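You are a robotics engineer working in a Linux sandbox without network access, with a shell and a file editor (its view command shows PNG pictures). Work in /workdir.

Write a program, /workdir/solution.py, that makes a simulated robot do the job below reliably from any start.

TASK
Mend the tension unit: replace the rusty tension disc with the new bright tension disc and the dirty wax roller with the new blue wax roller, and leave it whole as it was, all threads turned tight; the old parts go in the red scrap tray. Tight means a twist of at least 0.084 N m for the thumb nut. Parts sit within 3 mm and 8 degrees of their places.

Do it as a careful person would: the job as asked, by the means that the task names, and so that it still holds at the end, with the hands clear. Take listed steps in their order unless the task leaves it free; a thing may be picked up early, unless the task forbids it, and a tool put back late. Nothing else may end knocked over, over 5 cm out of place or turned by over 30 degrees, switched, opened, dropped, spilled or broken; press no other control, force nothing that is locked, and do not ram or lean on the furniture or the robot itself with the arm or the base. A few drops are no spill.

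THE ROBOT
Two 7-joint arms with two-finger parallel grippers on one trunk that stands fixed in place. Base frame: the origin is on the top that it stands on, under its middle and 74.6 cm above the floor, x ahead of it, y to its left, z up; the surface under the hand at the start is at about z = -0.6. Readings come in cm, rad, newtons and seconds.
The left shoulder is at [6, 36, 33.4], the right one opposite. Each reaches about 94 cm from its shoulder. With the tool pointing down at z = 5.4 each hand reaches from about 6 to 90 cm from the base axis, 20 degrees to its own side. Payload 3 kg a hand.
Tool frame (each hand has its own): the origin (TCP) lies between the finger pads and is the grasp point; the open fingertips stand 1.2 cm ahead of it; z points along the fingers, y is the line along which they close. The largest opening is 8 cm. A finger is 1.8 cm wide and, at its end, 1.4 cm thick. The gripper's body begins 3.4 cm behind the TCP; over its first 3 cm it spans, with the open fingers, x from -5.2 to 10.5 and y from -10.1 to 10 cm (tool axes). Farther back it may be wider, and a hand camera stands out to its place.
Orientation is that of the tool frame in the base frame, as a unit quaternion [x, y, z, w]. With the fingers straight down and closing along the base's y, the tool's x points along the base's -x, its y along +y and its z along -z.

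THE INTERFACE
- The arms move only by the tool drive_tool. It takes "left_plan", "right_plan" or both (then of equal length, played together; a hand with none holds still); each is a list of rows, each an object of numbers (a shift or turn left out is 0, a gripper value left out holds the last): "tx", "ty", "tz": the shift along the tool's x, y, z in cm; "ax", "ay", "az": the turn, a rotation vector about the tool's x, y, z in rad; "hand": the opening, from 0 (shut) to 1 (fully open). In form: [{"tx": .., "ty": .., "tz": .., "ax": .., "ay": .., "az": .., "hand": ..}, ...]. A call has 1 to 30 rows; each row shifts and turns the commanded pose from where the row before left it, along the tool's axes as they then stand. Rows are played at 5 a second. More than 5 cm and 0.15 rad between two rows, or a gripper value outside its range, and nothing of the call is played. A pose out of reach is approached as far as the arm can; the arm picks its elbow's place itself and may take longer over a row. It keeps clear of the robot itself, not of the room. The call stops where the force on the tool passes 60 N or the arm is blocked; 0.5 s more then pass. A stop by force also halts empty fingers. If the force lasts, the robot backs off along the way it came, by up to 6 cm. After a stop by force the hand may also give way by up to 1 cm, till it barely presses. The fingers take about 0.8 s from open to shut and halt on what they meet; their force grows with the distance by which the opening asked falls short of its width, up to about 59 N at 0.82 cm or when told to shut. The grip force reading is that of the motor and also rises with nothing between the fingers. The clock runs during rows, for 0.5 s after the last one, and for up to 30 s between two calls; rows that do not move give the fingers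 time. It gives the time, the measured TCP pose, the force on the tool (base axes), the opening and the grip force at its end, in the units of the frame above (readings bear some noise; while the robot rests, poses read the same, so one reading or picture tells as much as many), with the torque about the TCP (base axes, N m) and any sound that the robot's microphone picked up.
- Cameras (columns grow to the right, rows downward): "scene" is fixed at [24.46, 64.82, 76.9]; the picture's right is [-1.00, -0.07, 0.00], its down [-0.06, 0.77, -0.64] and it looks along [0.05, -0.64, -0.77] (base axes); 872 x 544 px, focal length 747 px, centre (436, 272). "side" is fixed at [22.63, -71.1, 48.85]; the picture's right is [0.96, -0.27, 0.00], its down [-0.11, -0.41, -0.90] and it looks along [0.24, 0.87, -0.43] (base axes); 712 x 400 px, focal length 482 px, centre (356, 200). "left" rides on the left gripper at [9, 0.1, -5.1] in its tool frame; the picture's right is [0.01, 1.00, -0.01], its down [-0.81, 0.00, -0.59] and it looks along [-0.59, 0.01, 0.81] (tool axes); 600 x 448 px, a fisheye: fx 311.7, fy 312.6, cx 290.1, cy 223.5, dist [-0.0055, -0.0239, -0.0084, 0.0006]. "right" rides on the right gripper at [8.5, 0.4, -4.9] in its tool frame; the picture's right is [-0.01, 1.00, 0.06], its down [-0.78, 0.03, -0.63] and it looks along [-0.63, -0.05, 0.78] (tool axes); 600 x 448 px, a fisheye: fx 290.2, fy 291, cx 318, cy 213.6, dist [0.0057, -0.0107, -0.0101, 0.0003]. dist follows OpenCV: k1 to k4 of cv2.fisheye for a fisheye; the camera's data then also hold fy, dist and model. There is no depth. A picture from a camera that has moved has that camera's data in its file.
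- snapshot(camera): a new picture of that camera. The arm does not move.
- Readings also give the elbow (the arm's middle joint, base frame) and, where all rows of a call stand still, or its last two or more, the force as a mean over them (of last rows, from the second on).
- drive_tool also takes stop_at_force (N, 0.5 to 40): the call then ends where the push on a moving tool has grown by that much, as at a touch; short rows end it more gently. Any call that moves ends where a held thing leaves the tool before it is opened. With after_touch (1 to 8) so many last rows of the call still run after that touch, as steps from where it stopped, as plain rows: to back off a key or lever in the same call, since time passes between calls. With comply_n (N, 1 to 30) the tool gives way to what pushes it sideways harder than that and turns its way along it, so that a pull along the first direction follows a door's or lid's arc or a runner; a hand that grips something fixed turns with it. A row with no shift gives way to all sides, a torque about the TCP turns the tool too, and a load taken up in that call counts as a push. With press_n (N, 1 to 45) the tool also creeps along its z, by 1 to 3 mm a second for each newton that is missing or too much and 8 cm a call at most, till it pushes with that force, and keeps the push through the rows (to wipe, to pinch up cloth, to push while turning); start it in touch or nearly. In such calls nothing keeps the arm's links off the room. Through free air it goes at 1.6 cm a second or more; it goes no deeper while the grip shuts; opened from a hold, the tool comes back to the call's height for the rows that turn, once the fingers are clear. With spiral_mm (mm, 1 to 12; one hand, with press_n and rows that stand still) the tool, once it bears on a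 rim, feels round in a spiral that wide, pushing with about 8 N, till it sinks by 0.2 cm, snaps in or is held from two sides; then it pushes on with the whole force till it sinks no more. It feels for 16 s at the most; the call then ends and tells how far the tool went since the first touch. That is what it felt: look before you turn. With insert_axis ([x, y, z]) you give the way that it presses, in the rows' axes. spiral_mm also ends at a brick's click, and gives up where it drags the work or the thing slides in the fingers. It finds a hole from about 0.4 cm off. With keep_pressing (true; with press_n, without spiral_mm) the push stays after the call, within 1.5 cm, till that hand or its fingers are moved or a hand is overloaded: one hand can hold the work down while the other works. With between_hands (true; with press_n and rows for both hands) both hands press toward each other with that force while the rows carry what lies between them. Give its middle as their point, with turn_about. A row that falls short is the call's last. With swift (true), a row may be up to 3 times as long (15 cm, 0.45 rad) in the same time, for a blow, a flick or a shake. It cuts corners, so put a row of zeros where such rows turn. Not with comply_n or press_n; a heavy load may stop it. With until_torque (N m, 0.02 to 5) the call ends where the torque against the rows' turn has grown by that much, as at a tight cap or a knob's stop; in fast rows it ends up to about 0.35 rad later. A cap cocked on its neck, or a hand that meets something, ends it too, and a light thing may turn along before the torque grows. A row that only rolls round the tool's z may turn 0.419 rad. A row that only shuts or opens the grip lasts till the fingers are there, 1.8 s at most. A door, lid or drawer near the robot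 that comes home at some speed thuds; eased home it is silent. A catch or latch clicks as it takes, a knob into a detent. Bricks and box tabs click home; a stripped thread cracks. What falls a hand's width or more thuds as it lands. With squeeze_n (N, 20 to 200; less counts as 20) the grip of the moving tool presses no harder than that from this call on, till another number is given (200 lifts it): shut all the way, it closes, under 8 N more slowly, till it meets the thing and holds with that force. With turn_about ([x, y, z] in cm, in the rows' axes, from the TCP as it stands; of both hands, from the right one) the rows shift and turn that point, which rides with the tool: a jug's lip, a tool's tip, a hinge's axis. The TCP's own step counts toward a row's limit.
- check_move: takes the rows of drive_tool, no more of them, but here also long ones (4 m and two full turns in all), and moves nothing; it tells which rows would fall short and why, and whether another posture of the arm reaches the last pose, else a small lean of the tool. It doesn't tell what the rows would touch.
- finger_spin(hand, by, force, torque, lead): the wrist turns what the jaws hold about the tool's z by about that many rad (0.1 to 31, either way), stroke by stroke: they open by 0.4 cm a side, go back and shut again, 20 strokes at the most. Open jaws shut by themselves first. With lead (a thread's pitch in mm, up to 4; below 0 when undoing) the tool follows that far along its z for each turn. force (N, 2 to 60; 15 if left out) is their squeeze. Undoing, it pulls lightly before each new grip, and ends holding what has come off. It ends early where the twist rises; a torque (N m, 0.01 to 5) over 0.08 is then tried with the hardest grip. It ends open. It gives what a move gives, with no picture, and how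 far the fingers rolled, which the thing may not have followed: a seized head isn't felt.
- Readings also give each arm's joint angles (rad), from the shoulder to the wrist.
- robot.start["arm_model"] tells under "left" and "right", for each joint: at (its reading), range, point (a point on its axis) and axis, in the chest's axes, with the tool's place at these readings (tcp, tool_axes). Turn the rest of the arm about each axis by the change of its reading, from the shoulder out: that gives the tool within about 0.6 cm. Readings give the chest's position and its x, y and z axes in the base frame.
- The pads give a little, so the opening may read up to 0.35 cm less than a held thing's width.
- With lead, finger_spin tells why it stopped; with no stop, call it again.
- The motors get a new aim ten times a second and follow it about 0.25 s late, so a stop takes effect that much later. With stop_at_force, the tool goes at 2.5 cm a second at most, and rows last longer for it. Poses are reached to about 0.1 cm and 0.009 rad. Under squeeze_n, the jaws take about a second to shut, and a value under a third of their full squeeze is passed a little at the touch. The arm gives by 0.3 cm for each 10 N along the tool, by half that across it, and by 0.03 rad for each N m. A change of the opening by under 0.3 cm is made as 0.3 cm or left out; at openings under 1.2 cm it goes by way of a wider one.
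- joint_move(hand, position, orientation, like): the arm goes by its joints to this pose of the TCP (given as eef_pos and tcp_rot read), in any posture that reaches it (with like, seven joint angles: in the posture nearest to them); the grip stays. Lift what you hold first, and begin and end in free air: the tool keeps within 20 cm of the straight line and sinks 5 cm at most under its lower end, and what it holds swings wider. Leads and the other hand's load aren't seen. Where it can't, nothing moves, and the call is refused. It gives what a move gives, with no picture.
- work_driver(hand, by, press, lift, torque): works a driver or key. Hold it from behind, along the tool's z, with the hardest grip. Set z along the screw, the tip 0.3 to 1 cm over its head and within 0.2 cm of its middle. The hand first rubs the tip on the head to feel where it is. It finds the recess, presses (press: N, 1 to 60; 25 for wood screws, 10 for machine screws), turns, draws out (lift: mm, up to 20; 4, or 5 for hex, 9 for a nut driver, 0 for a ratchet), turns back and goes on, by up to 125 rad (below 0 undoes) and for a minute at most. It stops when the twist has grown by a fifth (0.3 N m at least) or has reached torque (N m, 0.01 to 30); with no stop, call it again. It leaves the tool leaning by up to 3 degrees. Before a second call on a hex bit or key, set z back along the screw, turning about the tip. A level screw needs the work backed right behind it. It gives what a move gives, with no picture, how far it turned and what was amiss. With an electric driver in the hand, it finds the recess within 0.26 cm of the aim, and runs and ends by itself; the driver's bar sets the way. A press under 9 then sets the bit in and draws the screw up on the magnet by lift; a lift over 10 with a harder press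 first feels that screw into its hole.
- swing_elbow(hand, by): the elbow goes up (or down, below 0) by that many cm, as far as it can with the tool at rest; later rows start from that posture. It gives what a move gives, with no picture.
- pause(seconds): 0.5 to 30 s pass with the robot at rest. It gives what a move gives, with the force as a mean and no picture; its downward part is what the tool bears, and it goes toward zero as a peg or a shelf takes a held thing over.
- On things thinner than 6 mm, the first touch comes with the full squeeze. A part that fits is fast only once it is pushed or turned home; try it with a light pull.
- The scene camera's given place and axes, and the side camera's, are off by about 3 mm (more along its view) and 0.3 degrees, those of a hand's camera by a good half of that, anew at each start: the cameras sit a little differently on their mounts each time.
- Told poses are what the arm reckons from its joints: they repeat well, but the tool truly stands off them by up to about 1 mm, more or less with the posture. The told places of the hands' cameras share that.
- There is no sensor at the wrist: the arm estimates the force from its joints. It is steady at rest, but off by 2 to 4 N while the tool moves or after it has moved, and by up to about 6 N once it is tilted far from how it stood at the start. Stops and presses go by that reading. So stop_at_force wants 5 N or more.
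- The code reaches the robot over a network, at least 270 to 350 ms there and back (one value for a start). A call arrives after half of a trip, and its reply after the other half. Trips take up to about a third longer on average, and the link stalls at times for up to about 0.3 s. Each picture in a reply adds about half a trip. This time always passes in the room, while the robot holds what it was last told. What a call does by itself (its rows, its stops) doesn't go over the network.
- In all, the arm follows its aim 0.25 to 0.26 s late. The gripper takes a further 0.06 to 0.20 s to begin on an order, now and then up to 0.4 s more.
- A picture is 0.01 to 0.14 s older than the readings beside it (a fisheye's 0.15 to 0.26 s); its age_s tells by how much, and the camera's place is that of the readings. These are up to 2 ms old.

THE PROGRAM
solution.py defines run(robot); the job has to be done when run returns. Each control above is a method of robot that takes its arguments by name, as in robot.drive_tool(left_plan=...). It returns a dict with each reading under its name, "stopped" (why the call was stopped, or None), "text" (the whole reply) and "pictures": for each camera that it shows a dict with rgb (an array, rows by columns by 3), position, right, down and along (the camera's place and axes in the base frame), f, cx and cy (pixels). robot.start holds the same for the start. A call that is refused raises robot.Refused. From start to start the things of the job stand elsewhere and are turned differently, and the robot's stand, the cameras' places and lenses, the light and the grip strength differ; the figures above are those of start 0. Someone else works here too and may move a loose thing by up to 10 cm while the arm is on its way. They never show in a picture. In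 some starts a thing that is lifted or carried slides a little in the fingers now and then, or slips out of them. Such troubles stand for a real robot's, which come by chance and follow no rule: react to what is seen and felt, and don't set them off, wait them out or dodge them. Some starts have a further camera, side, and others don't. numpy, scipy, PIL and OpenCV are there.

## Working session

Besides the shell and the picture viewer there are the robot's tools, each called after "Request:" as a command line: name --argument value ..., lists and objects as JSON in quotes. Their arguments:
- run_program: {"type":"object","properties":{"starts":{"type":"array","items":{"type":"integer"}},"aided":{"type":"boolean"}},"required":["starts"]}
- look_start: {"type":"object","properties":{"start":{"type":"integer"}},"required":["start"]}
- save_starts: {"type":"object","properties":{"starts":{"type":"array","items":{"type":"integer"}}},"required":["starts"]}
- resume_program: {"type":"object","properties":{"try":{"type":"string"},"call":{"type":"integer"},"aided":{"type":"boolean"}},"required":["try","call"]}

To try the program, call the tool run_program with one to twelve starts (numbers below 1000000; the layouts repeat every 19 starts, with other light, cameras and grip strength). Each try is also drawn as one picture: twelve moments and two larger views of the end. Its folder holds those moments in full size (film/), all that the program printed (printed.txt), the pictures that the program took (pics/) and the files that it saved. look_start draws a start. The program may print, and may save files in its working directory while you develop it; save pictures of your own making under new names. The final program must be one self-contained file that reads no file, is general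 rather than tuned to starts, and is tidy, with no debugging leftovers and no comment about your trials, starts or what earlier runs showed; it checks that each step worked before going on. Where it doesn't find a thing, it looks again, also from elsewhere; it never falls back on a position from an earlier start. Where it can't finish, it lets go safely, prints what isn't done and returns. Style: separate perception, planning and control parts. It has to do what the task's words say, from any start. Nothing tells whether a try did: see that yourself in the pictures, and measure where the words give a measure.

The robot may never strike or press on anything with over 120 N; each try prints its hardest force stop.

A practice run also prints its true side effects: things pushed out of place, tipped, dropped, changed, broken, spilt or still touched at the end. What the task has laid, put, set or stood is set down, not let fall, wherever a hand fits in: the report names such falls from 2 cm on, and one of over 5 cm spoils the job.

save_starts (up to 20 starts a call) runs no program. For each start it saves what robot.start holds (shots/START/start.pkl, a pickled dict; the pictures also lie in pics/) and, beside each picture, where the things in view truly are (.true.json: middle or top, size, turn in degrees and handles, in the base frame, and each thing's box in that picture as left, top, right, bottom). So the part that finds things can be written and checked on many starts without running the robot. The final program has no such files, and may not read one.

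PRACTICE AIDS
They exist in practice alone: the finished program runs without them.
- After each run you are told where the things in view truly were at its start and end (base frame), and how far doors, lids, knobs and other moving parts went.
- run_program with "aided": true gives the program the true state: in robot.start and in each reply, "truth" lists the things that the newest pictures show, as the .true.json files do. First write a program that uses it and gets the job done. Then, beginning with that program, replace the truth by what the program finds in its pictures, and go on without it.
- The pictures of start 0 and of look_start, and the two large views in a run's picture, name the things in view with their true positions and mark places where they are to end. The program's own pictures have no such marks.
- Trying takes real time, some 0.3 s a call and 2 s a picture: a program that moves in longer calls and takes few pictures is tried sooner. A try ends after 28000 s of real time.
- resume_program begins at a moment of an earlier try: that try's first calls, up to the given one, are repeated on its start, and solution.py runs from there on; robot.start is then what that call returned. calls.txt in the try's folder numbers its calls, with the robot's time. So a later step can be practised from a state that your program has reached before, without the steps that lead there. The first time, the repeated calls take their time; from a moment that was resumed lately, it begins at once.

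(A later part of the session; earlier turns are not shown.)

```bash
cd /workdir && cat src/g_job.py
```

```text
# ------------------------------------------------------------------------------------------
# The job
# ------------------------------------------------------------------------------------------

SURVEY_HEIGHT, CLEAR_HEIGHT = 28.0, 36.0
SURVEY_LINES = {"left": (48.0, 22.0), "right": (-18.0, 8.0)}
REST = {"left": (36.0, 58.0, CLEAR_HEIGHT), "right": (36.0, -45.0, CLEAR_HEIGHT)}
THREAD_LEAD = 1.2        # mm a turn
TIGHTENING_TWIST = 0.35  # N m; it has to overcome the drag of the last part turn as well
SQUEEZE = {NUT: 40, CAP: 70}


class Crew:
    """Gets both arms about. The right one works at the unit; the left helps where the right doesn't reach."""

    def __init__(self, robot):
        self.arms = self.worker, self.helper = [Arm(robot, hand) for hand in HANDS]
        self.bench = Bench({arm.hand: arm.limb.shoulder for arm in self.arms})

    def other(self, arm):
        return self.helper if arm is self.worker else self.worker

    def arms_for(self, point):
        """Both arms, the one better placed for a point first."""
        return self.arms if gap(point, self.worker.limb.shoulder) < 73 else self.arms[::-1]

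    def route(self, arm, goal):
        return route(arm.limb, self.bench, arm.stance, arm.roll, goal)

    def rest(self, arm):
        goal = Stance(np.array(REST[arm.hand]), downward(0.0))
        if np.linalg.norm(arm.stance.tcp - goal.tcp) > 2:
            arm.move(*(self.route(arm, goal) if self.bench.plate else [arm.stance.at_least(CLEAR_HEIGHT), goal]))

    def travel(self, arm, goal, opening=None):
        """Takes an arm to the cruising height over a goal, with the other arm out of its way."""
        self.rest(self.other(arm))
        arm.move(*self.route(arm, goal), opening=None if arm.part else opening)

    def rise(self, arm):
        arm.move(arm.stance.backed(1.5), arm.stance.backed(1.5).at_least(cruise_height(self.bench)), step=2.0)

    def first_in_reach(self, arm, stances):
        for stance in stances[:3] + stances[3:60:3]:
            self.rest(self.other(arm))
            if arm.reaches(self.route(arm, stance) + [stance]):
                return stance
        return None

    def look_from(self, arms, stances_of):
        """A view by the first of some arms that reaches one of its stances, or None."""
        for arm in arms:
            stance = self.first_in_reach(arm, stances_of(arm))
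            if stance is not None:
                self.travel(arm, stance, 8.0)
                return arm.look()
        return None

    def overlook(self, point, rise=0.0):
        z = cruise_height(self.bench) + rise
        return self.look_from(self.arms_for(point), lambda arm: overlooks(arm.limb, self.bench, point, z))

    def side_look(self, point, turn=0.0):
        return self.look_from(self.arms_for(point),
                              lambda arm: side_looks(arm.limb, self.bench, point, arm.stance.yaw + turn))

    def survey(self, offset):
        """Views of the whole table from high up, by both hands."""
        views = []
        for arm in (self.helper, self.worker):
            self.rest(arm)
            for y in SURVEY_LINES[arm.hand]:
                tcp = np.array([38.0, y, SURVEY_HEIGHT]) + offset * np.array([1.0, 0.5, 1.0])
                self.travel(arm, Stance(tcp, downward(0.0, LOOK_PITCH)), 8.0)
                views.append(arm.look())
        return views


class Finder(Crew):
    """Finds things, and keeps the bench up to date with them."""

    def map_bench(self):
        bench = self.bench
        for offset in (0.0, 4.0, 8.0):
            views = self.survey(offset)
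            plate, tray = find_plate(views, bench), find_tray(views, bench)
            if plate and tray:
                break
        else:
            raise Failed("the unit or the scrap tray is not to be seen")
        bench.plate, bench.tray = plate, tray
        bench.board, bench.leaflet = find_furniture(views, bench)
        for part in (NEW_DISC, NEW_ROLLER):
            for place in likely_places(part, views, bench)[:1]:
                bench.parts[part] = Pose(place)

    def views_round(self, point, looks):
        """Close views of a point by the working hand; each look is a turn, a step ahead and a height."""
        views = []
        for turn, ahead, height in looks:
            yaw = self.worker.limb.polar(point)[1] + turn
            self.travel(self.worker, Stance(point + ahead * heading(yaw) + UP * height, downward(yaw)), 8.0)
            views.append(self.worker.look())
        return views

    def height_by_touch(self, top):
        """How much higher than seen a top is felt to be."""
        arm = self.worker
        arm.shut(20)
        arm.move(Stance(top + UP * (FINGERTIP + 1.0), arm.stance.axes))
        if not arm.creep(arm.stance.raised(-2.0), 0.1):
            raise Mishap("the nut is not where it was seen")
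        error = float(np.clip(arm.stance.tcp[2] - FINGERTIP - top[2], -0.5, 0.5))
        arm.move(arm.stance.raised(1.5))
        return error

    def measure_unit(self):
        """Finds both posts exactly, and on the way how the working hand's camera truly sits."""
        bench, mount = self.bench, self.worker.mount
        for rise in (3.0, 8.0):
            view = self.overlook(bench.plate.middle, rise)
            nut, cap = (view and top_part(part, view, bench) for part in (NUT, CAP))
            if nut and cap:
                break
        else:
            raise Failed("the nut or the cap is not to be seen on the unit")
        cap_views = self.views_round(cap.middle, ((-0.6, 4, 8), (-0.6, 0, 5.5), (0.6, 0, 5.5)))
        nut_views = self.views_round(nut.middle, ((1.6, 0, 4), (-1.3, 0, 4), (0, 4, 8), (0, 0, 4)))
        stud, miss = calibrate_on_stud(nut_views, nut)
        cap = fit(CAP, cap, cap_views, 0.4, size=0.03)
        nut = fit(NUT, Pose(stud - UP * NUT.height / 2, scale=gap(stud, cap.middle) / POST_SPACING), nut_views, 0.1)
        if miss > 3 or min(nut.score, cap.score) < LIKELY or abs(cap.scale - nut.scale) > 0.04:
            raise Mishap("the views of the unit don't agree")
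        error = self.height_by_touch(nut.middle + UP * NUT.half_height(nut))
        mount.shift = mount.shift - UP * error
        bench.set_posts(stud + UP * error, cap.middle)
        bench.fitted = {NUT, WEIGHT, OLD_DISC, CAP, OLD_ROLLER}
        bench.parts.update({part: bench.seat(part) for part in bench.fitted})

    def see_tray(self):
        """Finds the tray anew, as it may have been moved."""
        for rise, offset in ((8.0, None), (18.0, None), (None, 0.0), (None, 8.0)):
            views = [self.overlook(self.bench.tray.middle, rise)] if rise else self.survey(offset)
            tray = all(views) and find_tray(views, self.bench)
            if tray:
                self.bench.tray = tray
                return
        raise Failed("the scrap tray is not to be found")

    def inspect(self, part, place):
        """Looks closely for a loose part near a place; gives its pose and the views of it, or None."""
        bench, above = self.bench, self.overlook(place)
        points = sightings(part, above, bench, place, 16) if above else []
        poses = [pose_at(part, [above], bench, point) for _, point in points]
        pose = max((pose for pose in poses if not bench.is_taken(pose.middle)), key=lambda p: p.evidence, default=None)
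        if pose is None or pose.evidence < 0.6 * part.proof:
            return None
        if gap(pose.middle, place) > 3:
            above = self.overlook(pose.middle) or above
        views = [view for view in (above, self.side_look(pose.middle)) if view]
        pose = pose_at(part, views, bench, pose.middle)
        return (levelled(pose), views) if pose.evidence > part.proof and pose.score > LIKELY else None

    def inspect_post(self, part):
        """Looks for a part on its post; gives its pose, or None."""
        views = []
        for turn in (0.0, -1.0):
            views.append(self.side_look(self.bench.post(part), turn))
            pose = pose_on_post(part, views, self.bench)
            if pose.score > SURE:
                break
        return levelled(pose) if pose.score > SEATED else None

    def places_to_try(self, part):
        if part in self.bench.parts:
            last = self.bench.parts.pop(part).middle
            yield from (last, last)
        for offset in (0.0, 8.0):
            places = likely_places(part, self.survey(offset), self.bench)
            yield from [place for place in places if not self.bench.is_taken(place)][:3]
            yield self.bench.post(part)

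    def locate(self, part):
        """Finds a part wherever it is; gives its pose and the views of it."""
        for place in self.places_to_try(part):
            pose, views = self.inspect(part, place) or (None, [])
            if pose is None and self.bench.is_at_post(part, place):
                pose = self.inspect_post(part)
            if pose is not None:
                self.bench.parts[part] = pose
                return pose, views
        raise Failed(f"the {part.name} is not to be found")

    def check_seat(self, part):
        """Makes sure that a part sits in its place on the unit."""
        pose, seat = self.inspect_post(part), self.bench.seat(part)
        if pose is None or abs(pose.middle[2] - seat.middle[2]) > 0.3 or pose.tilt > 0.12:
            raise Mishap(f"the {part.name} does not sit in its place")
        self.bench.fitted.add(part)
        self.bench.parts[part] = seat


class Handler(Finder):
    """Takes parts, holds them and puts them down."""

    def pick(self, part):
        """Takes a part from wherever it is; gives the arm that holds it."""
        for arm in self.arms:
            if arm.part is part:
                return arm
        pose, views = (self.bench.seat(part), []) if part in self.bench.fitted else self.locate(part)
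        for slack, least in ((1.4, 0.25), (0.7, 0.2), (0.7, -0.8)):
            opening = 2 * part.radius * pose.scale + slack
            for arm in self.arms_for(pose.middle):
                grasp = self.first_in_reach(arm, grasps(arm.limb, self.bench, part, pose, opening, least))
                if grasp is not None:
                    self.take(arm, part, self.reach_for(arm, part, pose, views, grasp, opening))
                    return arm
        raise Failed(f"no hand gets at the {part.name}")

    def reach_for(self, arm, part, pose, views, grasp, opening):
        """Brings the open fingers round a part, with a last look on the way; gives the part's pose."""
        near = grasp.backed(2.8)
        self.travel(arm, near, opening)
        if arm.creep(near, force=10) > 0.5:
            raise Mishap(f"something is in the way to the {part.name}")
        if views:
            view = arm.look()
            seen = refit(part, pose, [view], 0.25)
            if seen.score < LIKELY:
                raise Mishap(f"the {part.name} is no longer where it was")
            seen = levelled(refit(part, seen, [view] + [v for v in views if v.mount is arm.mount]))
            grasp, pose = grasp.shifted(seen.middle - pose.middle), seen
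        if arm.creep(grasp, 0.3) > 0.45:
            raise Mishap(f"the fingers don't get round the {part.name}")
        return pose

    def take(self, arm, part, pose):
        """Grips the part between the open fingers and brings it up to the cruising height."""
        bench, at_post = self.bench, self.bench.is_at_post(part, pose.middle)
        bench.fitted.discard(part)
        held = arm.stance.local(pose)
        if at_post and part is NUT:
            self.unscrew(arm)
        if at_post:
            bench.parts.pop(part)
        arm.grip(part, held, SQUEEZE.get(part, 30))
        bench.parts.pop(part, None)
        if at_post:
            self.draw_off(arm)
        else:
            self.rise(arm)

    def unscrew(self, arm):
        for _ in range(6):
            if "come off" in arm.spin(by=-25, force=25, lead=-THREAD_LEAD):
                return
        raise Mishap("the thumb nut does not come off")

    def draw_off(self, arm):
        """Draws the held part straight up along its post."""
        arm.move(arm.stance.at_least(self.bench.post(arm.part)[2] + 2.8), step=0.4)
        arm.move(arm.stance.at_least(cruise_height(self.bench)))

    def see_hold(self, arm):
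        """Looks how the part sits in the fingers now; gives the view, and whether the part was made out."""
        view = arm.look()
        pose = pose_in_hand(arm.part, arm.stance.world(arm.held), view)
        if pose.score > LIKELY:
            arm.held = arm.stance.local(pose)
        return view, pose.score > LIKELY

    def let_go(self, arm):
        """Opens the fingers a little and draws the hand back."""
        self.bench.parts[arm.part] = replace(arm.stance.world(arm.held), score=SURE)
        arm.open_to(arm.opening + 1.1)
        self.rise(arm)

    def set_down(self, arm, spots, ground):
        """Lays the held part on one of some spots, if a look shows the bare ground's colour there."""
        part = arm.part
        self.see_hold(arm)
        stance = self.first_in_reach(arm, lowerings(arm.limb, self.bench, part, arm.held, spots))
        if stance is None:
            raise Mishap(f"there is no room to put the {part.name} down")
        spot = stance.world(arm.held).middle
        spot = at_height(spot, self.bench.ground(spot))
        self.travel(arm, stance)
        view, _ = self.see_hold(arm)
        if not is_bare(view, spot, part.radius + 0.3, ground):
            self.bench.shunned.append(spot)
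            raise Mishap(f"the spot for the {part.name} is taken")
        stance = lowering(part, arm.held, stance.axes, spot)
        arm.move(stance.raised(3.5))
        if arm.creep(stance.raised(-1.0), 0.25) > 1.8:
            self.bench.shunned.append(spot)
            raise Mishap(f"the {part.name} met something on the way down")
        self.let_go(arm)

    def lay_aside(self, arm):
        self.set_down(arm, free_spots(self.bench, arm.part, [arm.limb, self.worker.limb]), GREY)

    def hand_over(self, giver):
        """Passes the held part to the other hand, which takes it by its other end."""
        taker, part = self.other(giver), giver.part
        self.travel(giver, handover_stance(giver.limb))
        self.see_hold(giver)
        pose = giver.stance.world(giver.held)
        grasp = grasp_stance(part, pose, np.cross(pose.axis, UP))
        taker.move(grasp.backed(6.0), opening=giver.opening + 2.0)
        taker.move(grasp.backed(2.8))
        seen = refit(part, pose, [taker.look()], 0.25)
        if seen.score > LIKELY:
            grasp, pose = grasp.shifted(seen.middle - pose.middle), seen
        try:
            taker.creep(grasp, 0.3, force=10)
            taker.grip(part, taker.stance.local(pose), SQUEEZE.get(part, 30))
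            giver.open_to(giver.opening + 2.0)
        finally:
            taker.move(taker.stance.backed(10.0))

    def fetch(self, part, any_way_up=False):
        """Gets a part into the working hand."""
        for _ in range(5):
            arm = self.pick(part)
            if is_upside_down(part, arm.held) and not any_way_up:
                self.hand_over(arm)
            elif arm is self.helper:
                self.lay_aside(arm)
            else:
                return
        raise Mishap(f"the {part.name} does not come to lie the right way up")

    def line_up(self, arm, stance):
        """Brings the held part just over its post; gives the stance that seats it, or None if it is held badly."""
        part, entry = arm.part, self.bench.entry(arm.part)
        for _ in range(3):
            arm.move(stance.raised(entry + 1.2), step=1.0)
            if not (self.see_hold(arm)[1] and is_handy(part, arm.held)):
                return None
            stance = squared(arm.held, stance.axes, self.bench.seat(part))
            if gap(stance.tcp, arm.stance.tcp) < 0.25:
                break
        arm.move(stance.raised(entry + 0.5), step=0.3)
        return stance

    def thread_on(self, part):
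        """Fetches a part and lowers it on its post as far as it goes; gives the height of the TCP that seats it."""
        arm, entry = self.worker, self.bench.entry(part)
        self.fetch(part)
        handy = self.see_hold(arm)[1] and is_handy(part, arm.held)
        stance = self.first_in_reach(arm, seatings(arm.limb, self.bench, part, arm.held)) if handy else None
        if stance:
            self.travel(arm, stance)
        for spiral in (0, 2, 4):
            stance = stance and self.line_up(arm, stance)
            if not stance:
                break
            arm.creep(stance.raised(entry - 0.4), 0.15)
            if spiral and arm.stance.tcp[2] > stance.tcp[2] + entry - 0.25:
                arm.press(8, spiral_mm=spiral)
            if arm.stance.tcp[2] < stance.tcp[2] + entry - 0.25:
                arm.creep(stance.raised(-0.4), 0.25)
                return stance.tcp[2]
        self.draw_off(arm)
        self.lay_aside(arm)
        raise Mishap(f"the {part.name} did not go on its post as it was held")


class Job(Handler):
    """The steps of the repair."""

    def remove(self, part):
        self.lay_aside(self.pick(part))

    def scrap(self, part):
        self.fetch(part, any_way_up=True)
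        self.see_tray()
        self.set_down(self.worker, tray_spots(self.bench), RED)

    def check_scrap(self, part):
        """Makes sure that an old part still lies in the tray."""
        self.see_tray()
        if self.bench.tray.beside(self.locate(part)[0].middle) > -1.5:
            self.scrap(part)
            raise Mishap(f"the {part.name} did not lie in the tray")

    def install(self, part):
        arm = self.worker
        if self.thread_on(part) < arm.stance.tcp[2] - 0.35:
            arm.press(8, spiral_mm=2)
        self.let_go(arm)
        self.check_seat(part)

    def install_cap(self):
        arm = self.worker
        home = self.thread_on(CAP)
        for force in (14, 26, 40):
            if not arm.snapped:
                arm.creep(Stance(at_height(arm.stance.tcp, home - 0.4 - GIVE * force), arm.stance.axes), 0.15, force)
        if not arm.snapped:
            arm.press(45)
        self.let_go(arm)
        if not arm.snapped:
            raise Mishap("the retaining cap did not snap home")
        self.check_seat(CAP)

    def install_nut(self):
        arm = self.worker
        home = self.thread_on(NUT)
        self.bench.parts[NUT], arm.part = self.bench.seat(NUT), None
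        tight = any("twist" in arm.spin(by=25, force=20, lead=THREAD_LEAD, torque=TIGHTENING_TWIST)
                    for _ in range(6) if arm.stance.tcp[2] > home - 0.5)
        tight = tight and "twist" in arm.spin(by=3, force=40, lead=THREAD_LEAD, torque=TIGHTENING_TWIST)
        arm.open_to(2 * NUT.radius + 1.2)
        self.rise(arm)
        if not tight:
            raise Mishap("the thumb nut did not get tight")
        self.check_seat(NUT)

    def attempt(self, step, *arguments, tries=10):
        """Does a step, and does it again from where things then are if something goes wrong."""
        for _ in range(tries):
            try:
                return step(*arguments)
            except (Mishap, self.worker.robot.Refused) as mishap:
                print(f"Trying again: {mishap}.")
                reason = mishap
                if isinstance(mishap, Slipped):
                    self.bench.parts[mishap.part] = mishap.pose
        raise Failed(reason)

    def clear_hand(self, arm):
        """Puts down what a hand still holds, and takes the hand away from the work."""
        if arm.part:
            self.lay_aside(arm)
        self.rest(arm)

    def run(self):
        steps = [("find the unit and the tray", self.map_bench),
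                 ("measure the unit", self.measure_unit),
                 ("take the thumb nut off", self.remove, NUT),
                 ("take the weight off", self.remove, WEIGHT),
                 ("scrap the rusty disc", self.scrap, OLD_DISC),
                 ("fit the new disc", self.install, NEW_DISC),
                 ("put the weight back", self.install, WEIGHT),
                 ("screw the thumb nut tight", self.install_nut),
                 ("take the cap off", self.remove, CAP),
                 ("scrap the dirty roller", self.scrap, OLD_ROLLER),
                 ("fit the new roller", self.install, NEW_ROLLER),
                 ("press the cap back on", self.install_cap),
                 ("check that the rusty disc is in the tray", self.check_scrap, OLD_DISC),
                 ("check that the dirty roller is in the tray", self.check_scrap, OLD_ROLLER)]
        try:
            while steps:
                self.attempt(*steps[0][1:])
                steps.pop(0)
            print("The tension unit is mended.")
        except Failed as failure:
            print(f"Stopped, as {failure}. Not done: {'; '.join(step[0] for step in steps)}.")
        for arm in self.arms:
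            try:
                self.attempt(self.clear_hand, arm, tries=4)
            except Failed as failure:
                print(f"The {arm.hand} hand is not clear, as {failure}.")


def run(robot):
    Job(robot).run()
```

```bash
cd /workdir && cat src/a_head.py src/b_view.py src/c_shape.py
```

```text
"""Mends the tension unit: swaps the tension disc and the wax roller, and scraps the old ones.

Lengths are in cm and angles in rad, in the robot's base frame unless a name says otherwise.
The file has four parts: perception, planning, control, and the job that ties them together.
"""
from dataclasses import dataclass, field, replace

import cv2
import numpy as np
from scipy import ndimage
from scipy.optimize import least_squares
from scipy.spatial.transform import Rotation

UP = np.array([0.0, 0.0, 1.0])
HANDS = ("right", "left")


class Failed(Exception):
    """A step did not work, even after trying again."""


class Mishap(Exception):
    """Something went otherwise than planned; the step can be tried again."""


class Slipped(Mishap):
    """A part left the fingers, at about a known pose."""

    def __init__(self, part, pose):
        super().__init__(f"the {part.name} slipped out of the fingers")
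        self.part, self.pose = part, pose


def unit(v):
    return v / np.linalg.norm(v, axis=-1, keepdims=True)


def turned(rotvec):
    return Rotation.from_rotvec(rotvec).as_matrix()


def heading(yaw):
    return np.array([np.cos(yaw), np.sin(yaw), 0.0])


def at_height(point, z):
    return np.array([point[0], point[1], z], float)


def gap(a, b):
    """Level distance between two points."""
    return float(np.hypot(a[0] - b[0], a[1] - b[1]))


def wrapped(angle, period=2 * np.pi):
    return (angle + period / 2) % period - period / 2


def angle_between(a, b):
    return float(np.arccos(np.clip(a @ b, -1, 1)))


def swing(a, b):
    """The shortest rotation that takes direction a to direction b."""
    axis = np.cross(a, b)
    size = np.linalg.norm(axis)
    if size < 1e-9:
        return np.eye(3) if a @ b > 0 else turned(np.pi * unit(np.cross(a, [0.6, 0.8, 0.0])))
    return turned(axis / size * np.arctan2(size, a @ b))


def downward(yaw, pitch=0.0):
    """Tool axes with the fingers down and the camera looking along the heading yaw."""
    return turned(UP * yaw) @ turned([0.0, -pitch, 0.0]) @ np.diag([-1.0, 1.0, -1.0])


# ------------------------------------------------------------------------------------------
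# Perception
# ------------------------------------------------------------------------------------------

def camera_axes(picture):
    return Rotation.from_matrix(np.column_stack([picture[k] for k in ("right", "down", "along")])).as_matrix()


class Mount:
    """How a camera sits on its hand as told, how it is found to sit off that, and its colour cast."""

    def __init__(self, picture, tcp, axes):
        self.place = axes.T @ (np.asarray(picture["position"], float) - tcp)
        self.axes = axes.T @ camera_axes(picture)
        self.shift, self.turn = np.zeros(3), np.zeros(3)
        self.cast = None


def tones_of(rgb):
    """Logarithms of red over green, of blue over green, and of the brightness."""
    level = np.log(rgb + 6.0)
    return np.stack([level[..., 0] - level[..., 1], level[..., 2] - level[..., 1],
                     np.log(rgb.mean(-1) + 6.0)], -1)


class View:
    """One picture of a hand camera, with the pose of the tool that carried it."""

    def __init__(self, picture, mount, opening, loaded=False):
        self.rgb = np.asarray(picture["rgb"], np.float32)
        self.mount, self.opening, self.loaded = mount, opening, loaded
        self.axes = camera_axes(picture) @ mount.axes.T
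        self.tcp = np.asarray(picture["position"], float) - self.axes @ mount.place
        self.focal = np.array([picture["f"], picture["fy"]])
        self.centre = np.array([picture["cx"], picture["cy"]])
        self.distortion = np.asarray(picture["dist"], float)
        self._slopes = {}
        self._tones = None

    @property
    def eye(self):
        return self.tcp + self.axes @ (self.mount.place + self.mount.shift)

    @property
    def eye_axes(self):
        return self.axes @ turned(self.mount.turn) @ self.mount.axes

    def _bent(self, angle):
        k, square = self.distortion, angle * angle
        return angle * (1 + square * (k[0] + square * (k[1] + square * (k[2] + square * k[3]))))

    def project(self, points):
        local = (points - self.eye) @ self.eye_axes
        radius = np.maximum(np.hypot(local[..., 0], local[..., 1]), 1e-9)
        angle = np.minimum(np.arctan2(radius, local[..., 2]), 1.3)
        return self.centre + local[..., :2] * self.focal * (self._bent(angle) / radius)[..., None]

    def ray(self, pixel):
        offset = (np.asarray(pixel) - self.centre) / self.focal
        angle = radius = max(np.linalg.norm(offset), 1e-9)
        for _ in range(12):
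            angle += radius - self._bent(angle)
        return self.eye_axes @ np.append(offset / radius * np.sin(angle), np.cos(angle))

    def sees(self, points):
        """Whether points lie in the picture and not behind the own hand."""
        pixels = self.project(points)
        size = np.array(self.rgb.shape[1::-1])
        seen = np.all((pixels > 3) & (pixels < size - 4), -1)
        seen &= unit(points - self.eye) @ self.eye_axes[:, 2] > 0.6
        eye, local = self.mount.place, (points - self.tcp) @ self.axes
        for x in (-1.0, 0.2, 1.4):
            share = (eye[0] - x) / np.maximum(eye[0] - local[..., 0], 1e-6)
            out = np.abs(eye[1] + share * (local[..., 1] - eye[1])) - self.opening / 2
            z = eye[2] + share * (local[..., 2] - eye[2])
            finger = (out > -0.5) & (out < 2.3 + 0.6 * (1.2 - z)) & (z < 1.5)
            load = self.loaded & (out < 0.3) & (z < 2.9)
            seen &= ~((share < 1) & (finger | load | (z < -2.8)))
        return seen

    @property
    def tones(self):
        """The picture's tones less those of the table top."""
        if self._tones is None:
            tones = tones_of(cv2.GaussianBlur(self.rgb, (0, 0), 0.8))
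            some = tones[20:280:4, 80:520:4].reshape(-1, 3)
            some = some[some[:, 2] > 3.5]
            if self.mount.cast is None:
                cast = np.zeros(2)
                for reach in (0.45, 0.25, 0.12, 0.08):
                    cast = np.median(some[np.linalg.norm(some[:, :2] - cast, axis=1) < reach, :2], 0)
                self.mount.cast = cast
            grey = some[np.linalg.norm(some[:, :2] - self.mount.cast, axis=1) < 0.08]
            level = np.median(grey[:, 2]) if len(grey) > 50 else np.log(120.0)
            self._tones = tones - np.append(self.mount.cast, level).astype(np.float32)
        return self._tones

    def tones_at(self, points):
        return sampled(self.tones, self.project(points))

    def slopes(self, blur):
        """How the three colours change along the columns and along the rows."""
        if blur not in self._slopes:
            smooth = cv2.GaussianBlur(np.sqrt(self.rgb + 10), (0, 0), blur)
            self._slopes[blur] = [cv2.Scharr(smooth, -1, *order, scale=np.hypot(blur, 1.0) / 32)
                                  for order in ((1, 0), (0, 1))]
        return self._slopes[blur]


def sampled(image, pixels):
    """An image's values at an array of pixel positions."""
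    flat = pixels.reshape(-1, pixels.shape[-2], 2).astype(np.float32)
    values = cv2.remap(image, flat, None, cv2.INTER_LINEAR, borderMode=cv2.BORDER_REPLICATE)
    return values.reshape(pixels.shape[:-1] + image.shape[2:])


def level_grid(middle, half, step):
    """A square level grid of points round a middle; its rows go along x."""
    line = np.arange(-half, half + step / 2, step)
    return middle + np.stack(np.broadcast_arrays(line[:, None], line[None, :], 0.0), -1)


def between(value, low, high, soft):
    """1 inside a range, falling to 0 over a soft margin round it."""
    return np.clip(np.minimum(value - low, high - value) / soft + 1, 0, 1)


@dataclass(frozen=True)
class Colour:
    """Ranges of the three tones, taken against the table's."""
    red: tuple
    blue: tuple
    light: tuple

    def likeness(self, tones):
        return (between(tones[..., 0], *self.red, 0.06) * between(tones[..., 1], *self.blue, 0.08)
                * between(tones[..., 2], *self.light, 0.12))


@dataclass(frozen=True)
class Part:
    """A round part at its nominal size. Each ring is a circular edge: radius, height, kind."""
    name: str
    radius: float
    height: float
    colour: Colour
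    rings: tuple
    reach: float              # how far under its top the fingertips take it
    proof: float              # the least evidence for a fit to count as this part
    two_sided: bool = False   # the same either way up
    square: float = 0.0       # side of its square hole

    def half_height(self, pose):
        """How far it reaches above and below its middle in a pose."""
        return (self.height / 2 * abs(pose.axis[2]) + self.radius * np.sin(pose.tilt)) * pose.scale


SURE, LIKELY, SEATED = 0.52, 0.42, 0.36    # scores of a fit

GREY = Colour((-0.06, 0.06), (-0.05, 0.05), (-0.4, 0.22))
RED = Colour((0.8, 4), (-3, 0.9), (-1.3, 0.5))
PLATE = Colour((-5, -0.55), (-0.6, 0.7), (-1.2, 0.5))
SHINE = Colour((-0.08, 0.12), (-0.12, 0.06), (0.2, 2))
COLOURLESS = Colour((-0.12, 0.16), (-0.2, 0.1), (-1.2, 2))

DISC_RINGS = ((2.23, 0.97, "top"), (2.08, 0.96, "top hole"), (1.98, 0.40, "crease"),
              (0.52, 0.19, "top hole"), (2.14, 0.33, "foot"), (0.52, 0.0, "foot hole"))
ROLLER_RINGS = ((2.1, 1.54, "top"), (2.1, 0.0, "foot"))

NUT = Part("thumb nut", 1.39, 1.16, Colour((-0.25, 0.15), (-0.15, 0.25), (-4, -0.7)),
           ((1.40, 1.09, "top outline"), (1.40, 0.07, "foot outline"), (0.48, 1.16, "top hole"),
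            (0.48, 0.0, "foot hole")), reach=0.95, proof=16, two_sided=True)
WEIGHT = Part("tension weight", 1.36, 2.0, Colour((0.15, 0.7), (-5, -0.6), (-1.6, 0.5)),
              ((1.32, 1.96, "top outline"), (1.32, 0.04, "foot outline"), (0.55, 2.0, "top hole"),
               (0.55, 0.0, "foot hole")), reach=1.0, proof=17, two_sided=True)
CAP = Part("retaining cap", 1.44, 1.37, Colour((0.1, 0.5), (-5, -0.85), (-0.8, 0.7)),
           ((1.40, 1.33, "top outline"), (1.43, 0.0, "foot outline"), (0.42, 0.0, "foot hole")),
           reach=1.15, proof=14)
OLD_DISC = Part("rusty tension disc", 2.2, 0.97, Colour((0.25, 1.3), (-3, -0.35), (-2.4, -0.62)),
                DISC_RINGS, reach=0.8, proof=45)
NEW_DISC = replace(OLD_DISC, name="bright tension disc", colour=SHINE)
OLD_ROLLER = Part("dirty wax roller", 2.1, 1.54, Colour((0.1, 0.35), (-0.9, -0.25), (-1.2, 0.12)),
                  ROLLER_RINGS, reach=1.3, proof=28, two_sided=True, square=1.05)
NEW_ROLLER = replace(OLD_ROLLER, name="blue wax roller", colour=Colour((-0.5, -0.18), (0.03, 0.36), (-0.3, 0.8)))


@dataclass
class Pose:
    """Where a part is: its middle, the direction of its top, and that of a side of its square hole."""
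    middle: np.ndarray
    axis: np.ndarray = field(default_factory=UP.copy)
    side: np.ndarray = None
    scale: float = 1.0
    score: float = 0.0        # how much of its outline lies on image edges
    evidence: float = 0.0     # the same, weighed by the length of the outline

    @property
    def tilt(self):
        return angle_between(self.axis, UP)

    def moved(self, rotation, shift):
        """This pose as seen from a frame in which the present one stands at rotation and shift."""
        side = None if self.side is None else rotation @ self.side
        return replace(self, middle=rotation @ self.middle + shift, axis=rotation @ self.axis, side=side)

    def cross_axes(self):
        first = swing(UP, self.axis)[:, 0] if self.side is None else self.side
        return first, np.cross(self.axis, first)


def outline(part, pose, view):
    """Points on the part's edges that a view should show, and the edges' directions there."""
    first, second = pose.cross_axes()
    axis, scale = pose.axis, pose.scale
    foot = pose.middle - axis * part.height * scale / 2
    points, directions = [], []
    for radius, height, kind in part.rings:
        angles = np.linspace(0, 2 * np.pi, int(14 + 18 * radius), endpoint=False)[:, None]
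        outward = np.cos(angles) * first + np.sin(angles) * second
        ring = foot + scale * (height * axis + radius * outward)
        to_eye = unit(view.eye - ring)
        wall = np.sum(outward * to_eye, 1)
        face = to_eye @ axis * (-1 if kind.startswith("foot") else 1)
        if kind == "crease":
            shown = (wall < -0.08) & (face > 0.3)
        elif kind.endswith("hole"):
            shown = face > 0.3
        elif kind.endswith("outline"):
            shown = wall * face < 0
        else:
            shown = (wall > 0) | (face > 0)
        points.append(ring[shown])
        directions.append(np.cross(axis, outward[shown]))
    to_eye = view.eye - pose.middle
    across = to_eye - axis * (to_eye @ axis)
    if np.linalg.norm(across) > 0.5 * np.linalg.norm(to_eye):
        low = min(height for radius, height, _ in part.rings if radius > 0.9 * part.radius)
        cosine = part.radius * scale / np.linalg.norm(across)
        heights = np.arange(low + 0.2, part.height - 0.15, 0.25)[:, None]
        for sign in (-1, 1):
            outward = cosine * unit(across) + sign * np.sqrt(1 - cosine ** 2) * np.cross(axis, unit(across))
            points.append(foot + scale * (heights * axis + part.radius * outward))
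            directions.append(np.tile(axis, (len(heights), 1)))
    if pose.side is not None:
        face = pose.middle + np.sign(to_eye @ axis) * axis * part.height * scale / 2
        steps = np.linspace(-0.35, 0.35, 6)[:, None]
        for out, along in ((first, second), (-first, second), (second, first), (-second, first)):
            points.append(face + part.square * scale * (out / 2 + steps * along))
            directions.append(np.tile(along, (len(steps), 1)))
    points, directions = np.vstack(points), np.vstack(directions)
    seen = view.sees(points) | (np.linalg.norm(points - view.tcp, axis=1) < 3)
    seen &= seen.mean() > 0.6
    return points[seen], directions[seen]


def edges_across(view, pixels, normals, reach, count=6):
    """For each pixel, the offsets and strengths of the best image edges on a line through it."""
    offsets = np.arange(-reach - 1, reach + 1.01, 0.5)
    line = pixels[:, None] + offsets[:, None] * normals[:, None]
    by_column, by_row = (sampled(slope, line) for slope in view.slopes(0.7))
    nx, ny = normals[:, 0, None, None], normals[:, 1, None, None]
    across = np.linalg.norm(by_column * nx + by_row * ny, axis=-1)
    along = np.linalg.norm(by_column * ny - by_row * nx, axis=-1)
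    across = ndimage.gaussian_filter1d(across, 0.8, axis=1)
    strength = np.maximum(across ** 2 - 2 * along ** 2, 0) / (across ** 2 + 0.08 ** 2)
    strength *= 0.6 + 0.4 * across / (across + 0.4)
    before, here, after = across[:, :-2], across[:, 1:-1], across[:, 2:]
    strength = strength[:, 1:-1] * ((here > before) & (here >= after))
    places = offsets[1:-1] + np.clip(0.25 * (after - before) / np.maximum(2 * here - before - after, 1e-6), -1, 1)
    best = np.argsort(-strength, axis=1)[:, :count]
    return np.take_along_axis(places, best, 1), np.take_along_axis(strength, best, 1)


def edge_model(part, pose, views, frame, spread):
    """The outline's nearby image edges, and how far each of the seven changes of the pose moves it."""
    rates, places, strengths = [], [], []
    for view in views:
        points, directions = outline(part, pose, view)
        if len(points) < 20:
            continue
        pixels = view.project(points)
        normals = unit(view.project(points + 1e-3 * directions) - pixels)[:, ::-1] * [1, -1]
        push = np.column_stack([np.sum((view.project(points + 1e-3 * step) - pixels) * normals, 1) * 1e3
                                for step in np.eye(3)])
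        arms = points - pose.middle
        rate = np.column_stack([push @ frame, np.cross(arms, push) @ frame, np.sum(arms * push, 1)])
        reach = float(np.clip(2.2 * np.linalg.norm(rate * spread, axis=1).max(), 4, 30))
        found = edges_across(view, pixels, normals, reach)
        rates.append(rate), places.append(found[0]), strengths.append(found[1])
    return [np.vstack(rows).astype(np.float32) for rows in (rates, places, strengths)] if rates else None


def edge_support(model, changes, width):
    """For each change of the pose, the mean strength of the image edges that the outline then lies on."""
    rates, places, strengths = model
    miss = ((changes.astype(np.float32) @ rates.T)[..., None] - places) / np.float32(width)
    return (strengths / (1 + miss * miss)).max(-1).mean(-1)


def fit(part, pose, views, shift=0.3, tilt=0.0, size=0.0, frame=np.eye(3)):
    """The pose near a given one at which the part's outline lies best on the edges in the views.

    shift, tilt and size tell how far off the given pose may be, along and about the frame's axes.
    """
    spread = np.concatenate([np.broadcast_to(shift, 3), np.broadcast_to(tilt, 3), [size]])
    if pose.side is not None:
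        spread[3:6] = np.maximum(spread[3:6], 0.06 * np.abs(pose.axis @ frame))
    chance = np.random.default_rng(0)
    total = np.zeros(7)
    stiffness = 0.004 / np.maximum(spread, 1e-6) ** 2
    for share in (1.0, 0.5, 0.2):
        model = edge_model(part, pose, views, frame, spread * share)
        if model is None:
            return replace(pose, score=0.0, evidence=0.0)
        changes = chance.normal(size=(600, 7)) * spread * share
        for width in np.geomspace(1 + 2 * share, 0.8, 9):
            merit = edge_support(model, changes, width) - (changes + total) ** 2 @ stiffness
            best = changes[np.argsort(-merit)[:25]]
            blend = chance.normal(size=(200, len(best))) / np.sqrt(len(best))
            changes = np.vstack([best, best[chance.integers(0, 12, 200)] + 0.8 * blend @ (best - best.mean(0))])
        change = best[:3].mean(0)
        total += change
        rotation = turned(frame @ change[3:6])
        pose = pose.moved(rotation, pose.middle - rotation @ pose.middle + frame @ change[:3])
        pose.scale *= 1 + change[6]
        pose.score = float(edge_support(model, change[None], 1.2)[0])
        pose.evidence = (pose.score - 0.2) * len(model[0]) / len(views)
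    return pose


def with_square(part, pose, view):
    """The pose with the direction of the square hole's side, as the view shows it."""
    if not part.square:
        return pose
    first, second = replace(pose, side=None).cross_axes()
    face = pose.middle + pose.axis * np.sign((view.eye - pose.middle) @ pose.axis) * part.height * pose.scale / 2
    flat = level_grid(np.zeros(3), 1.15, 0.03)
    light = np.exp(view.tones_at(face + flat[..., :1] * first + flat[..., 1:2] * second)[..., 2])
    hole = largest_patch(light < (np.percentile(light, 12) + np.percentile(light, 55)) / 2)
    spots = flat[hole] @ [1, 1j, 0]
    angle = np.angle(-np.sum((spots - spots.mean()) ** 4)) / 4
    return replace(pose, side=np.cos(angle) * first + np.sin(angle) * second)


def largest_patch(mask):
    labels, _ = ndimage.label(mask)
    return labels == 1 + np.argmax(np.bincount(labels.ravel(), minlength=2)[1:])
```

```bash
cd /workdir && cat src/d_scene.py
```

```text
@dataclass
class Block:
    """An upright thing: a box with rounded corners, whose top may rise along its first axis."""
    middle: np.ndarray
    top: float
    half: tuple = (0.0, 0.0)
    yaw: float = 0.0
    rounding: float = 0.0
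    slope: float = 0.0

    def local(self, points):
        return (points[..., :2] - self.middle[:2]) @ turned(UP * self.yaw)[:2, :2]

    def point(self, first, second):
        return at_height(self.middle, self.top) + turned(UP * self.yaw) @ [first, second, 0.0]

    def beside(self, points):
        """Level distance from the block, below 0 inside it."""
        out = np.abs(self.local(points)) - self.half
        return np.linalg.norm(np.maximum(out, 0), axis=-1) + np.minimum(out.max(-1), 0) - self.rounding

    def above(self, points):
        rise = self.slope * np.minimum(self.local(points)[..., 0] - self.half[0], 0)
        return (points[..., 2] - self.top - rise) / np.hypot(1, self.slope)


# The unit's build at its nominal size. Heights count from the top of the tension stud.
POST_SPACING = 9.67
TABLE_LEVEL, PLATE_LEVEL, PIN_LEVEL = -8.8, -5.6, -1.65
SEAT_LEVEL = {NUT: -1.16, WEIGHT: -3.68, OLD_DISC: -3.88, NEW_DISC: -3.88,
              CAP: -2.66, OLD_ROLLER: -4.56, NEW_ROLLER: -4.56}
ON_STUD = (NUT, WEIGHT, OLD_DISC, NEW_DISC)
TRAY_RIM, TRAY_FLOOR, BOARD_TOP = 2.9, 0.4, 1.2


class Bench:
    """What is known of the workplace."""

    def __init__(self, shoulders):
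        self.shoulders = shoulders
        self.table, self.scale = -0.6, 1.0
        self.stud = self.pin = None
        self.plate = self.tray = self.board = self.leaflet = None
        self.parts = {}       # where each part was last
        self.fitted = set()   # the parts that sit in their places on the unit
        self.shunned = []     # spots that turned out not to be free

    def set_posts(self, stud, pin):
        self.scale = gap(stud, pin) / POST_SPACING
        self.stud, self.pin = stud, at_height(pin, stud[2] + PIN_LEVEL * self.scale)
        rise = stud[2] + TABLE_LEVEL * self.scale - self.table
        self.table += rise
        for block in filter(None, (self.tray, self.board, self.leaflet)):
            block.top += rise
        self.plate = Block((stud + pin) / 2, stud[2] + PLATE_LEVEL * self.scale,
                           (13 * self.scale, 3.6 * self.scale), np.arctan2(*(pin - stud)[1::-1]))

    def post(self, part):
        return self.stud if part in ON_STUD else self.pin

    def lying(self, part, ground):
        """The pose of a part that lies flat on a point."""
        return Pose(ground + UP * part.height * self.scale / 2, scale=self.scale)

    def seat(self, part):
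        pose = self.lying(part, at_height(self.post(part), self.stud[2] + SEAT_LEVEL[part] * self.scale))
        return replace(pose, side=heading(self.plate.yaw) if part.square else None)

    def entry(self, part):
        """How high over its seat a part is when it leaves its post."""
        return self.post(part)[2] - self.stud[2] - SEAT_LEVEL[part] * self.scale

    def is_at_post(self, part, point):
        return gap(point, self.post(part)) < 2.0

    def is_taken(self, point):
        """Whether something known stands at a point."""
        return (min(gap(point, self.stud), gap(point, self.pin)) < 2.0
                or any(gap(point, pose.middle) < 1.5 for pose in self.parts.values() if pose.score))

    def ground(self, point):
        """The height of what a part would lie on at a point."""
        if self.tray is not None and self.tray.beside(point) < 0:
            return self.table + TRAY_FLOOR
        for block in (self.plate, self.board):
            if block is not None and block.beside(point) < 0:
                return block.top
        return self.table

    def tall_blocks(self):
        blocks = [Block(shoulder, 40.0, rounding=8.0) for shoulder in self.shoulders.values()]
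        return blocks + ([self.leaflet] if self.leaflet is not None else [])

    def blocks(self, without=None):
        """Everything that a hand could run into."""
        blocks = self.tall_blocks() + [Block(np.zeros(3), self.table, (500.0, 500.0))]
        blocks.append(Block(np.zeros(3), 12.0, rounding=7.0))
        blocks += [block for block in (self.plate, self.board) if block is not None]
        if self.stud is not None:
            blocks += [Block(post, post[2], rounding=0.5) for post in (self.stud, self.pin)]
            blocks += [Block(self.plate.point(end * 11.5 * self.scale, 0), self.plate.top + 3.0,
                             (0.4, 1.1), self.plate.yaw) for end in (-1, 1)]
            blocks.append(replace(self.plate, top=self.table + 0.8, half=(15 * self.scale, 1.5)))
        if self.tray is not None:
            length, width = self.tray.half
            for sign in (-1, 1):
                blocks.append(replace(self.tray, middle=self.tray.point(sign * (length - 0.3), 0), half=(0.3, width)))
                blocks.append(replace(self.tray, middle=self.tray.point(0, sign * (width - 0.3)), half=(length, 0.3)))
        return blocks + [Block(pose.middle, pose.middle[2] + part.half_height(pose), rounding=part.radius * self.scale)
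                         for part, pose in self.parts.items() if part is not without]

    def in_sight(self, view, points):
        """Whether a view shows points, with no tall thing in between."""
        seen = view.sees(points)
        for block in self.tall_blocks():
            for share in np.linspace(0, 0.8, 9):
                on_ray = points + share * (view.eye - points)
                seen &= (block.beside(on_ray) > 0) | (block.above(on_ray) > 1)
        return seen


def mosaic(views, grid):
    """The tones on a level grid, each from the views that look down on it most steeply."""
    weights = np.array([view.sees(grid) * unit(view.eye - grid)[..., 2] ** 12 for view in views])
    weights /= weights.sum(0) + 1e-12
    return sum(weight[..., None] * view.tones_at(grid) for weight, view in zip(weights, views))


def patches(mask, grid, least_area):
    """The points of each large enough patch of a mask over a grid."""
    labels, _ = ndimage.label(mask)
    areas = np.bincount(labels.ravel()) * gap(grid[0, 0], grid[0, 1]) ** 2
    return [grid[labels == k] for k in range(1, len(areas)) if areas[k] > least_area]


def block_round(points):
    middle, size, degrees = cv2.minAreaRect(points[:, :2].astype(np.float32))
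    yaw = np.radians(degrees) + (np.pi / 2 if size[1] > size[0] else 0)
    return Block(at_height(middle, 0), points[0, 2], (max(size) / 2, min(size) / 2), yaw)


def work_area(z):
    return level_grid(np.array([38.0, 10.0, z]), 58, 0.25)[140:372]


def find_tray(views, bench):
    grid = work_area(bench.table + TRAY_RIM)
    for points in patches(RED.likeness(mosaic(views, grid)) > 0.5, grid, 90):
        tray = block_round(points)
        if 7 < tray.half[0] < 10.5 and 5.3 < tray.half[1] < 8:
            return tray
    return None


def find_plate(views, bench):
    grid = work_area(bench.table + PLATE_LEVEL - TABLE_LEVEL)
    mask = ndimage.binary_closing(PLATE.likeness(mosaic(views, grid)) > 0.5, np.ones((1, 28)))
    plates = [block_round(points) for points in patches(mask, grid, 100)]
    plates = [plate for plate in plates if 10 < plate.half[0] < 17 and plate.half[1] < 6.5]
    return min(plates, key=lambda plate: plate.middle[0], default=None)


def find_furniture(views, bench):
    """The spare parts' board and the standing leaflet; None for one that isn't there."""
    grid = work_area(bench.table + BOARD_TOP / 2)
    tones = mosaic(views, grid)
    mask = (np.hypot(tones[..., 0], tones[..., 1]) > 0.06) | (np.abs(tones[..., 2]) > 0.4)
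    for block in [bench.plate, bench.tray] + [Block(s, 0.0, (10.0, 9.5)) for s in bench.shoulders.values()]:
        mask &= block.beside(grid) > 1.5
    mask = ndimage.binary_fill_holes(ndimage.binary_closing(mask, iterations=2)).astype(np.uint8)
    core = cv2.morphologyEx(mask, cv2.MORPH_OPEN, cv2.getStructuringElement(cv2.MORPH_ELLIPSE, (29, 29)))
    board = leaflet = None
    for points in sorted(patches(core, grid, 80), key=len):
        block = block_round(points)
        if block.middle[0] > bench.plate.middle[0] + 14 and abs(block.middle[1] - 10) < 45:
            leaflet = leaflet_behind(points, bench.table)
        elif gap(block.middle, bench.plate.middle) < 40 and block.half[0] < 13:
            board = replace(block, top=bench.table + BOARD_TOP)
    return board, leaflet


def leaflet_behind(points, table):
    """A sheet that leans back from the long near edge of a patch."""
    hull = cv2.approxPolyDP(cv2.convexHull(points[:, :2].astype(np.float32)), 0.6, True)[:, 0]
    edges = np.roll(hull, -1, 0) - hull
    edge = edges[np.argmin(edges[:, 1])]
    yaw = np.arctan2(edge[0], -edge[1])
    back, across = (points[:, :2] @ turned(UP * yaw)[:2, :2]).T
    foot = across[back < back.min() + 4]
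    middle = turned(UP * yaw) @ [back.min() + 10, (foot.min() + foot.max()) / 2, 0]
    return Block(middle, table + 31, (10.0, np.ptp(foot) / 2), yaw, rounding=0.3, slope=1.55)


def sightings(part, view, bench, middle, reach):
    """Round patches of the part's colour near a middle: how plain each is, and where it would lie."""
    step = 0.2
    grid = level_grid(at_height(middle, bench.table + 1.2), reach, step)
    tones = view.tones_at(grid)
    likeness = part.colour.likeness(tones)
    if part.colour is SHINE:
        busy = np.minimum(np.hypot(*np.gradient(tones[..., 2])) / 0.1, 1)
        likeness = np.maximum(likeness, busy * COLOURLESS.likeness(tones))
    radii = np.linalg.norm(level_grid(np.zeros(3), part.radius + 1.6, step), axis=-1) - part.radius
    inside, around = radii < 0, (radii > 0.6) & (radii < 1.6)
    kernel = inside / inside.sum() - around / around.sum()
    response = cv2.filter2D((likeness * view.sees(grid)).astype(np.float32), -1, kernel)
    peaks = (response == ndimage.maximum_filter(response, 21)) & (response > 0.2)
    found = []
    for plainness, point in sorted(zip(response[peaks], grid[peaks]), key=lambda peak: -peak[0])[:12]:
        sight = unit(point - view.eye)
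        point = view.eye + sight * (bench.ground(point) + part.height / 2 - view.eye[2]) / sight[2]
        if sight[2] < -0.6 and bench.in_sight(view, point[None])[0] and all(gap(point, p) > 2 for _, p in found):
            found.append((float(plainness), point))
    return found[:4]


def colour_share(part, pose, view):
    """How much of what the view shows inside the part's outline has the part's colour."""
    first, second = pose.cross_axes()
    angles = np.linspace(0, 2 * np.pi, 24, endpoint=False)[:, None]
    tones = view.tones_at(pose.middle + 0.75 * part.radius * (np.cos(angles) * first + np.sin(angles) * second))
    return float((COLOURLESS if part.colour is SHINE else part.colour).likeness(tones).mean())


def refit(part, pose, views, shift=0.15, tilt=0.08, frame=np.eye(3)):
    """A close fit, whose score also counts the colour."""
    pose = fit(part, with_square(part, pose, views[0]), views, shift, tilt, frame=frame)
    trust = min(1.0, np.mean([colour_share(part, pose, view) for view in views]) / 0.6)
    return replace(pose, score=pose.score * trust, evidence=pose.evidence * trust)


def levelled(pose):
    """The pose, exactly level if it is nearly so."""
    if np.sin(pose.tilt) > 0.07:
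        return pose
    rotation = swing(pose.axis, UP * np.sign(pose.axis[2]))
    return pose.moved(rotation, pose.middle - rotation @ pose.middle)


def likely_places(part, views, bench):
    """Where views from far above may show a loose part, the likeliest place first."""
    ranked = []
    for view in views:
        for plainness, point in sightings(part, view, bench, view.eye, 34):
            pose = refit(part, Pose(point, scale=bench.scale), [view], 0.4, 0.15)
            ranked.append((plainness * pose.evidence, point))
    places = []
    for _, point in sorted(ranked, key=lambda entry: -entry[0]):
        if all(gap(point, place) > 5 for place in places):
            places.append(point)
    return places


def trial_axes(part, flat):
    if flat:
        return [UP] if part.two_sided else [UP, -UP]
    leans = (0.5, 1.05, 1.57) if part.two_sided else (0.5, 1.05, 1.57, 2.1, 2.65)
    return [turned(lean * heading(yaw)) @ UP for lean in leans for yaw in np.arange(7) * 0.9 + lean]


def pose_at(part, views, bench, point):
    """The pose of a loose part that the first of some views shows behind a point."""
    frame = swing(UP, unit(views[0].eye - point))
    best = Pose(point, evidence=-np.inf)
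    for flat in (True, False):
        poses = [fit(part, Pose(point, axis, scale=bench.scale), views, (0.3, 0.3, 0.7), 0.08 if flat else 0.2,
                     frame=frame) for axis in trial_axes(part, flat)]
        poses = [refit(part, pose, views) for pose in sorted(poses, key=lambda pose: -pose.evidence)[:3]]
        best = max(poses + [best], key=lambda pose: pose.evidence)
        if best.score > SURE and best.tilt < 0.1:
            break
    return replace(best, axis=-best.axis) if part.two_sided and best.axis[2] < 0 else best


def pose_on_post(part, views, bench):
    """The likeliest pose of a part anywhere along its post."""
    seat = bench.seat(part)
    poses = [refit(part, replace(seat, middle=seat.middle + UP * height), views, (0.08, 0.08, 0.2), 0.05)
             for height in np.arange(0, bench.entry(part) + 0.2, 0.5)]
    return max(poses, key=lambda pose: pose.evidence)


def pose_in_hand(part, expected, view):
    """The pose of a held part, which can only have slid or swung between the pads."""
    def settled(start, shift, swing_by):
        pose = fit(part, start, [view], (shift, 0.15, shift), (0.02, swing_by, 0.0), frame=view.axes)
        return refit(part, pose, [view], (0.12, 0.05, 0.12), (0.01, 0.06, 0.0), view.axes)

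    poses = [settled(expected, 0.25, 0.1)]
    if poses[0].score < 0.58 or np.linalg.norm(poses[0].middle - expected.middle) > 0.25:
        for x, z, lean in np.ndindex(3, 2, 3):
            start = replace(expected, middle=expected.middle + view.axes @ [0.6 * (x - 1), 0, 0.5 * z], side=None,
                            axis=turned(view.axes[:, 1] * 0.35 * (lean - 1)) @ expected.axis)
            poses.append(settled(start, 0.35, 0.2))
    return max(poses, key=lambda pose: pose.evidence)


def top_part(part, view, bench):
    """The pose of the nut or the cap in a view from above the unit, or None."""
    z = bench.table - TABLE_LEVEL + SEAT_LEVEL[part] + part.height / 2
    grid = level_grid(at_height(bench.plate.middle, z), 12, 0.2)
    likeness = part.colour.likeness(view.tones_at(grid)) * view.sees(grid) * (bench.plate.beside(grid) < 0)
    point = grid.reshape(-1, 3)[np.argmax(ndimage.gaussian_filter(likeness, 5))]
    frame = swing(UP, unit(view.eye - point))
    pose = fit(part, Pose(point), [view], (0.4, 0.4, 0.3), size=0.04, frame=frame)
    return pose if pose.score > LIKELY and colour_share(part, pose, view) > 0.4 else None


def is_bare(view, spot, radius, colour):
    grid = level_grid(spot, radius, 0.2)
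    tones = view.tones_at(grid[np.linalg.norm(grid - spot, axis=-1) < radius])
    return colour.likeness(tones).mean() > 0.8


def stud_pixel(view, guess):
    """Where a view shows the bright end of the stud in the black nut."""
    for _ in range(3):
        grid = level_grid(guess, 0.7, 0.02)
        light = np.exp(view.tones_at(grid)[..., 2])
        dot = largest_patch(light > (np.percentile(light, 40) + np.percentile(light, 94)) / 2)
        guess = grid[ndimage.binary_fill_holes(dot)].mean(0)
    return view.project(guess)


def calibrate_on_stud(views, nut):
    """Finds the stud's end from views all round it, and with it how the camera truly sits."""
    mount, pixels = views[0].mount, []
    for view in views:
        seen = fit(NUT, nut, [view], 0.35)
        pixels.append(stud_pixel(view, seen.middle + UP * NUT.height * seen.scale / 2))

    def misses(values):
        mount.shift, mount.turn = values[3:6], values[6:]
        errors = [(view.project(values[:3]) - pixel) / 0.6 for view, pixel in zip(views, pixels)]
        return np.concatenate(errors + [mount.shift / 0.15, mount.turn / 0.003])

    values = least_squares(misses, np.append(nut.middle, np.zeros(6)), x_scale=[1] * 6 + [0.03] * 3).x
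    return values[:3], float(np.abs(misses(values)[:-6]).max() * 0.6)
```

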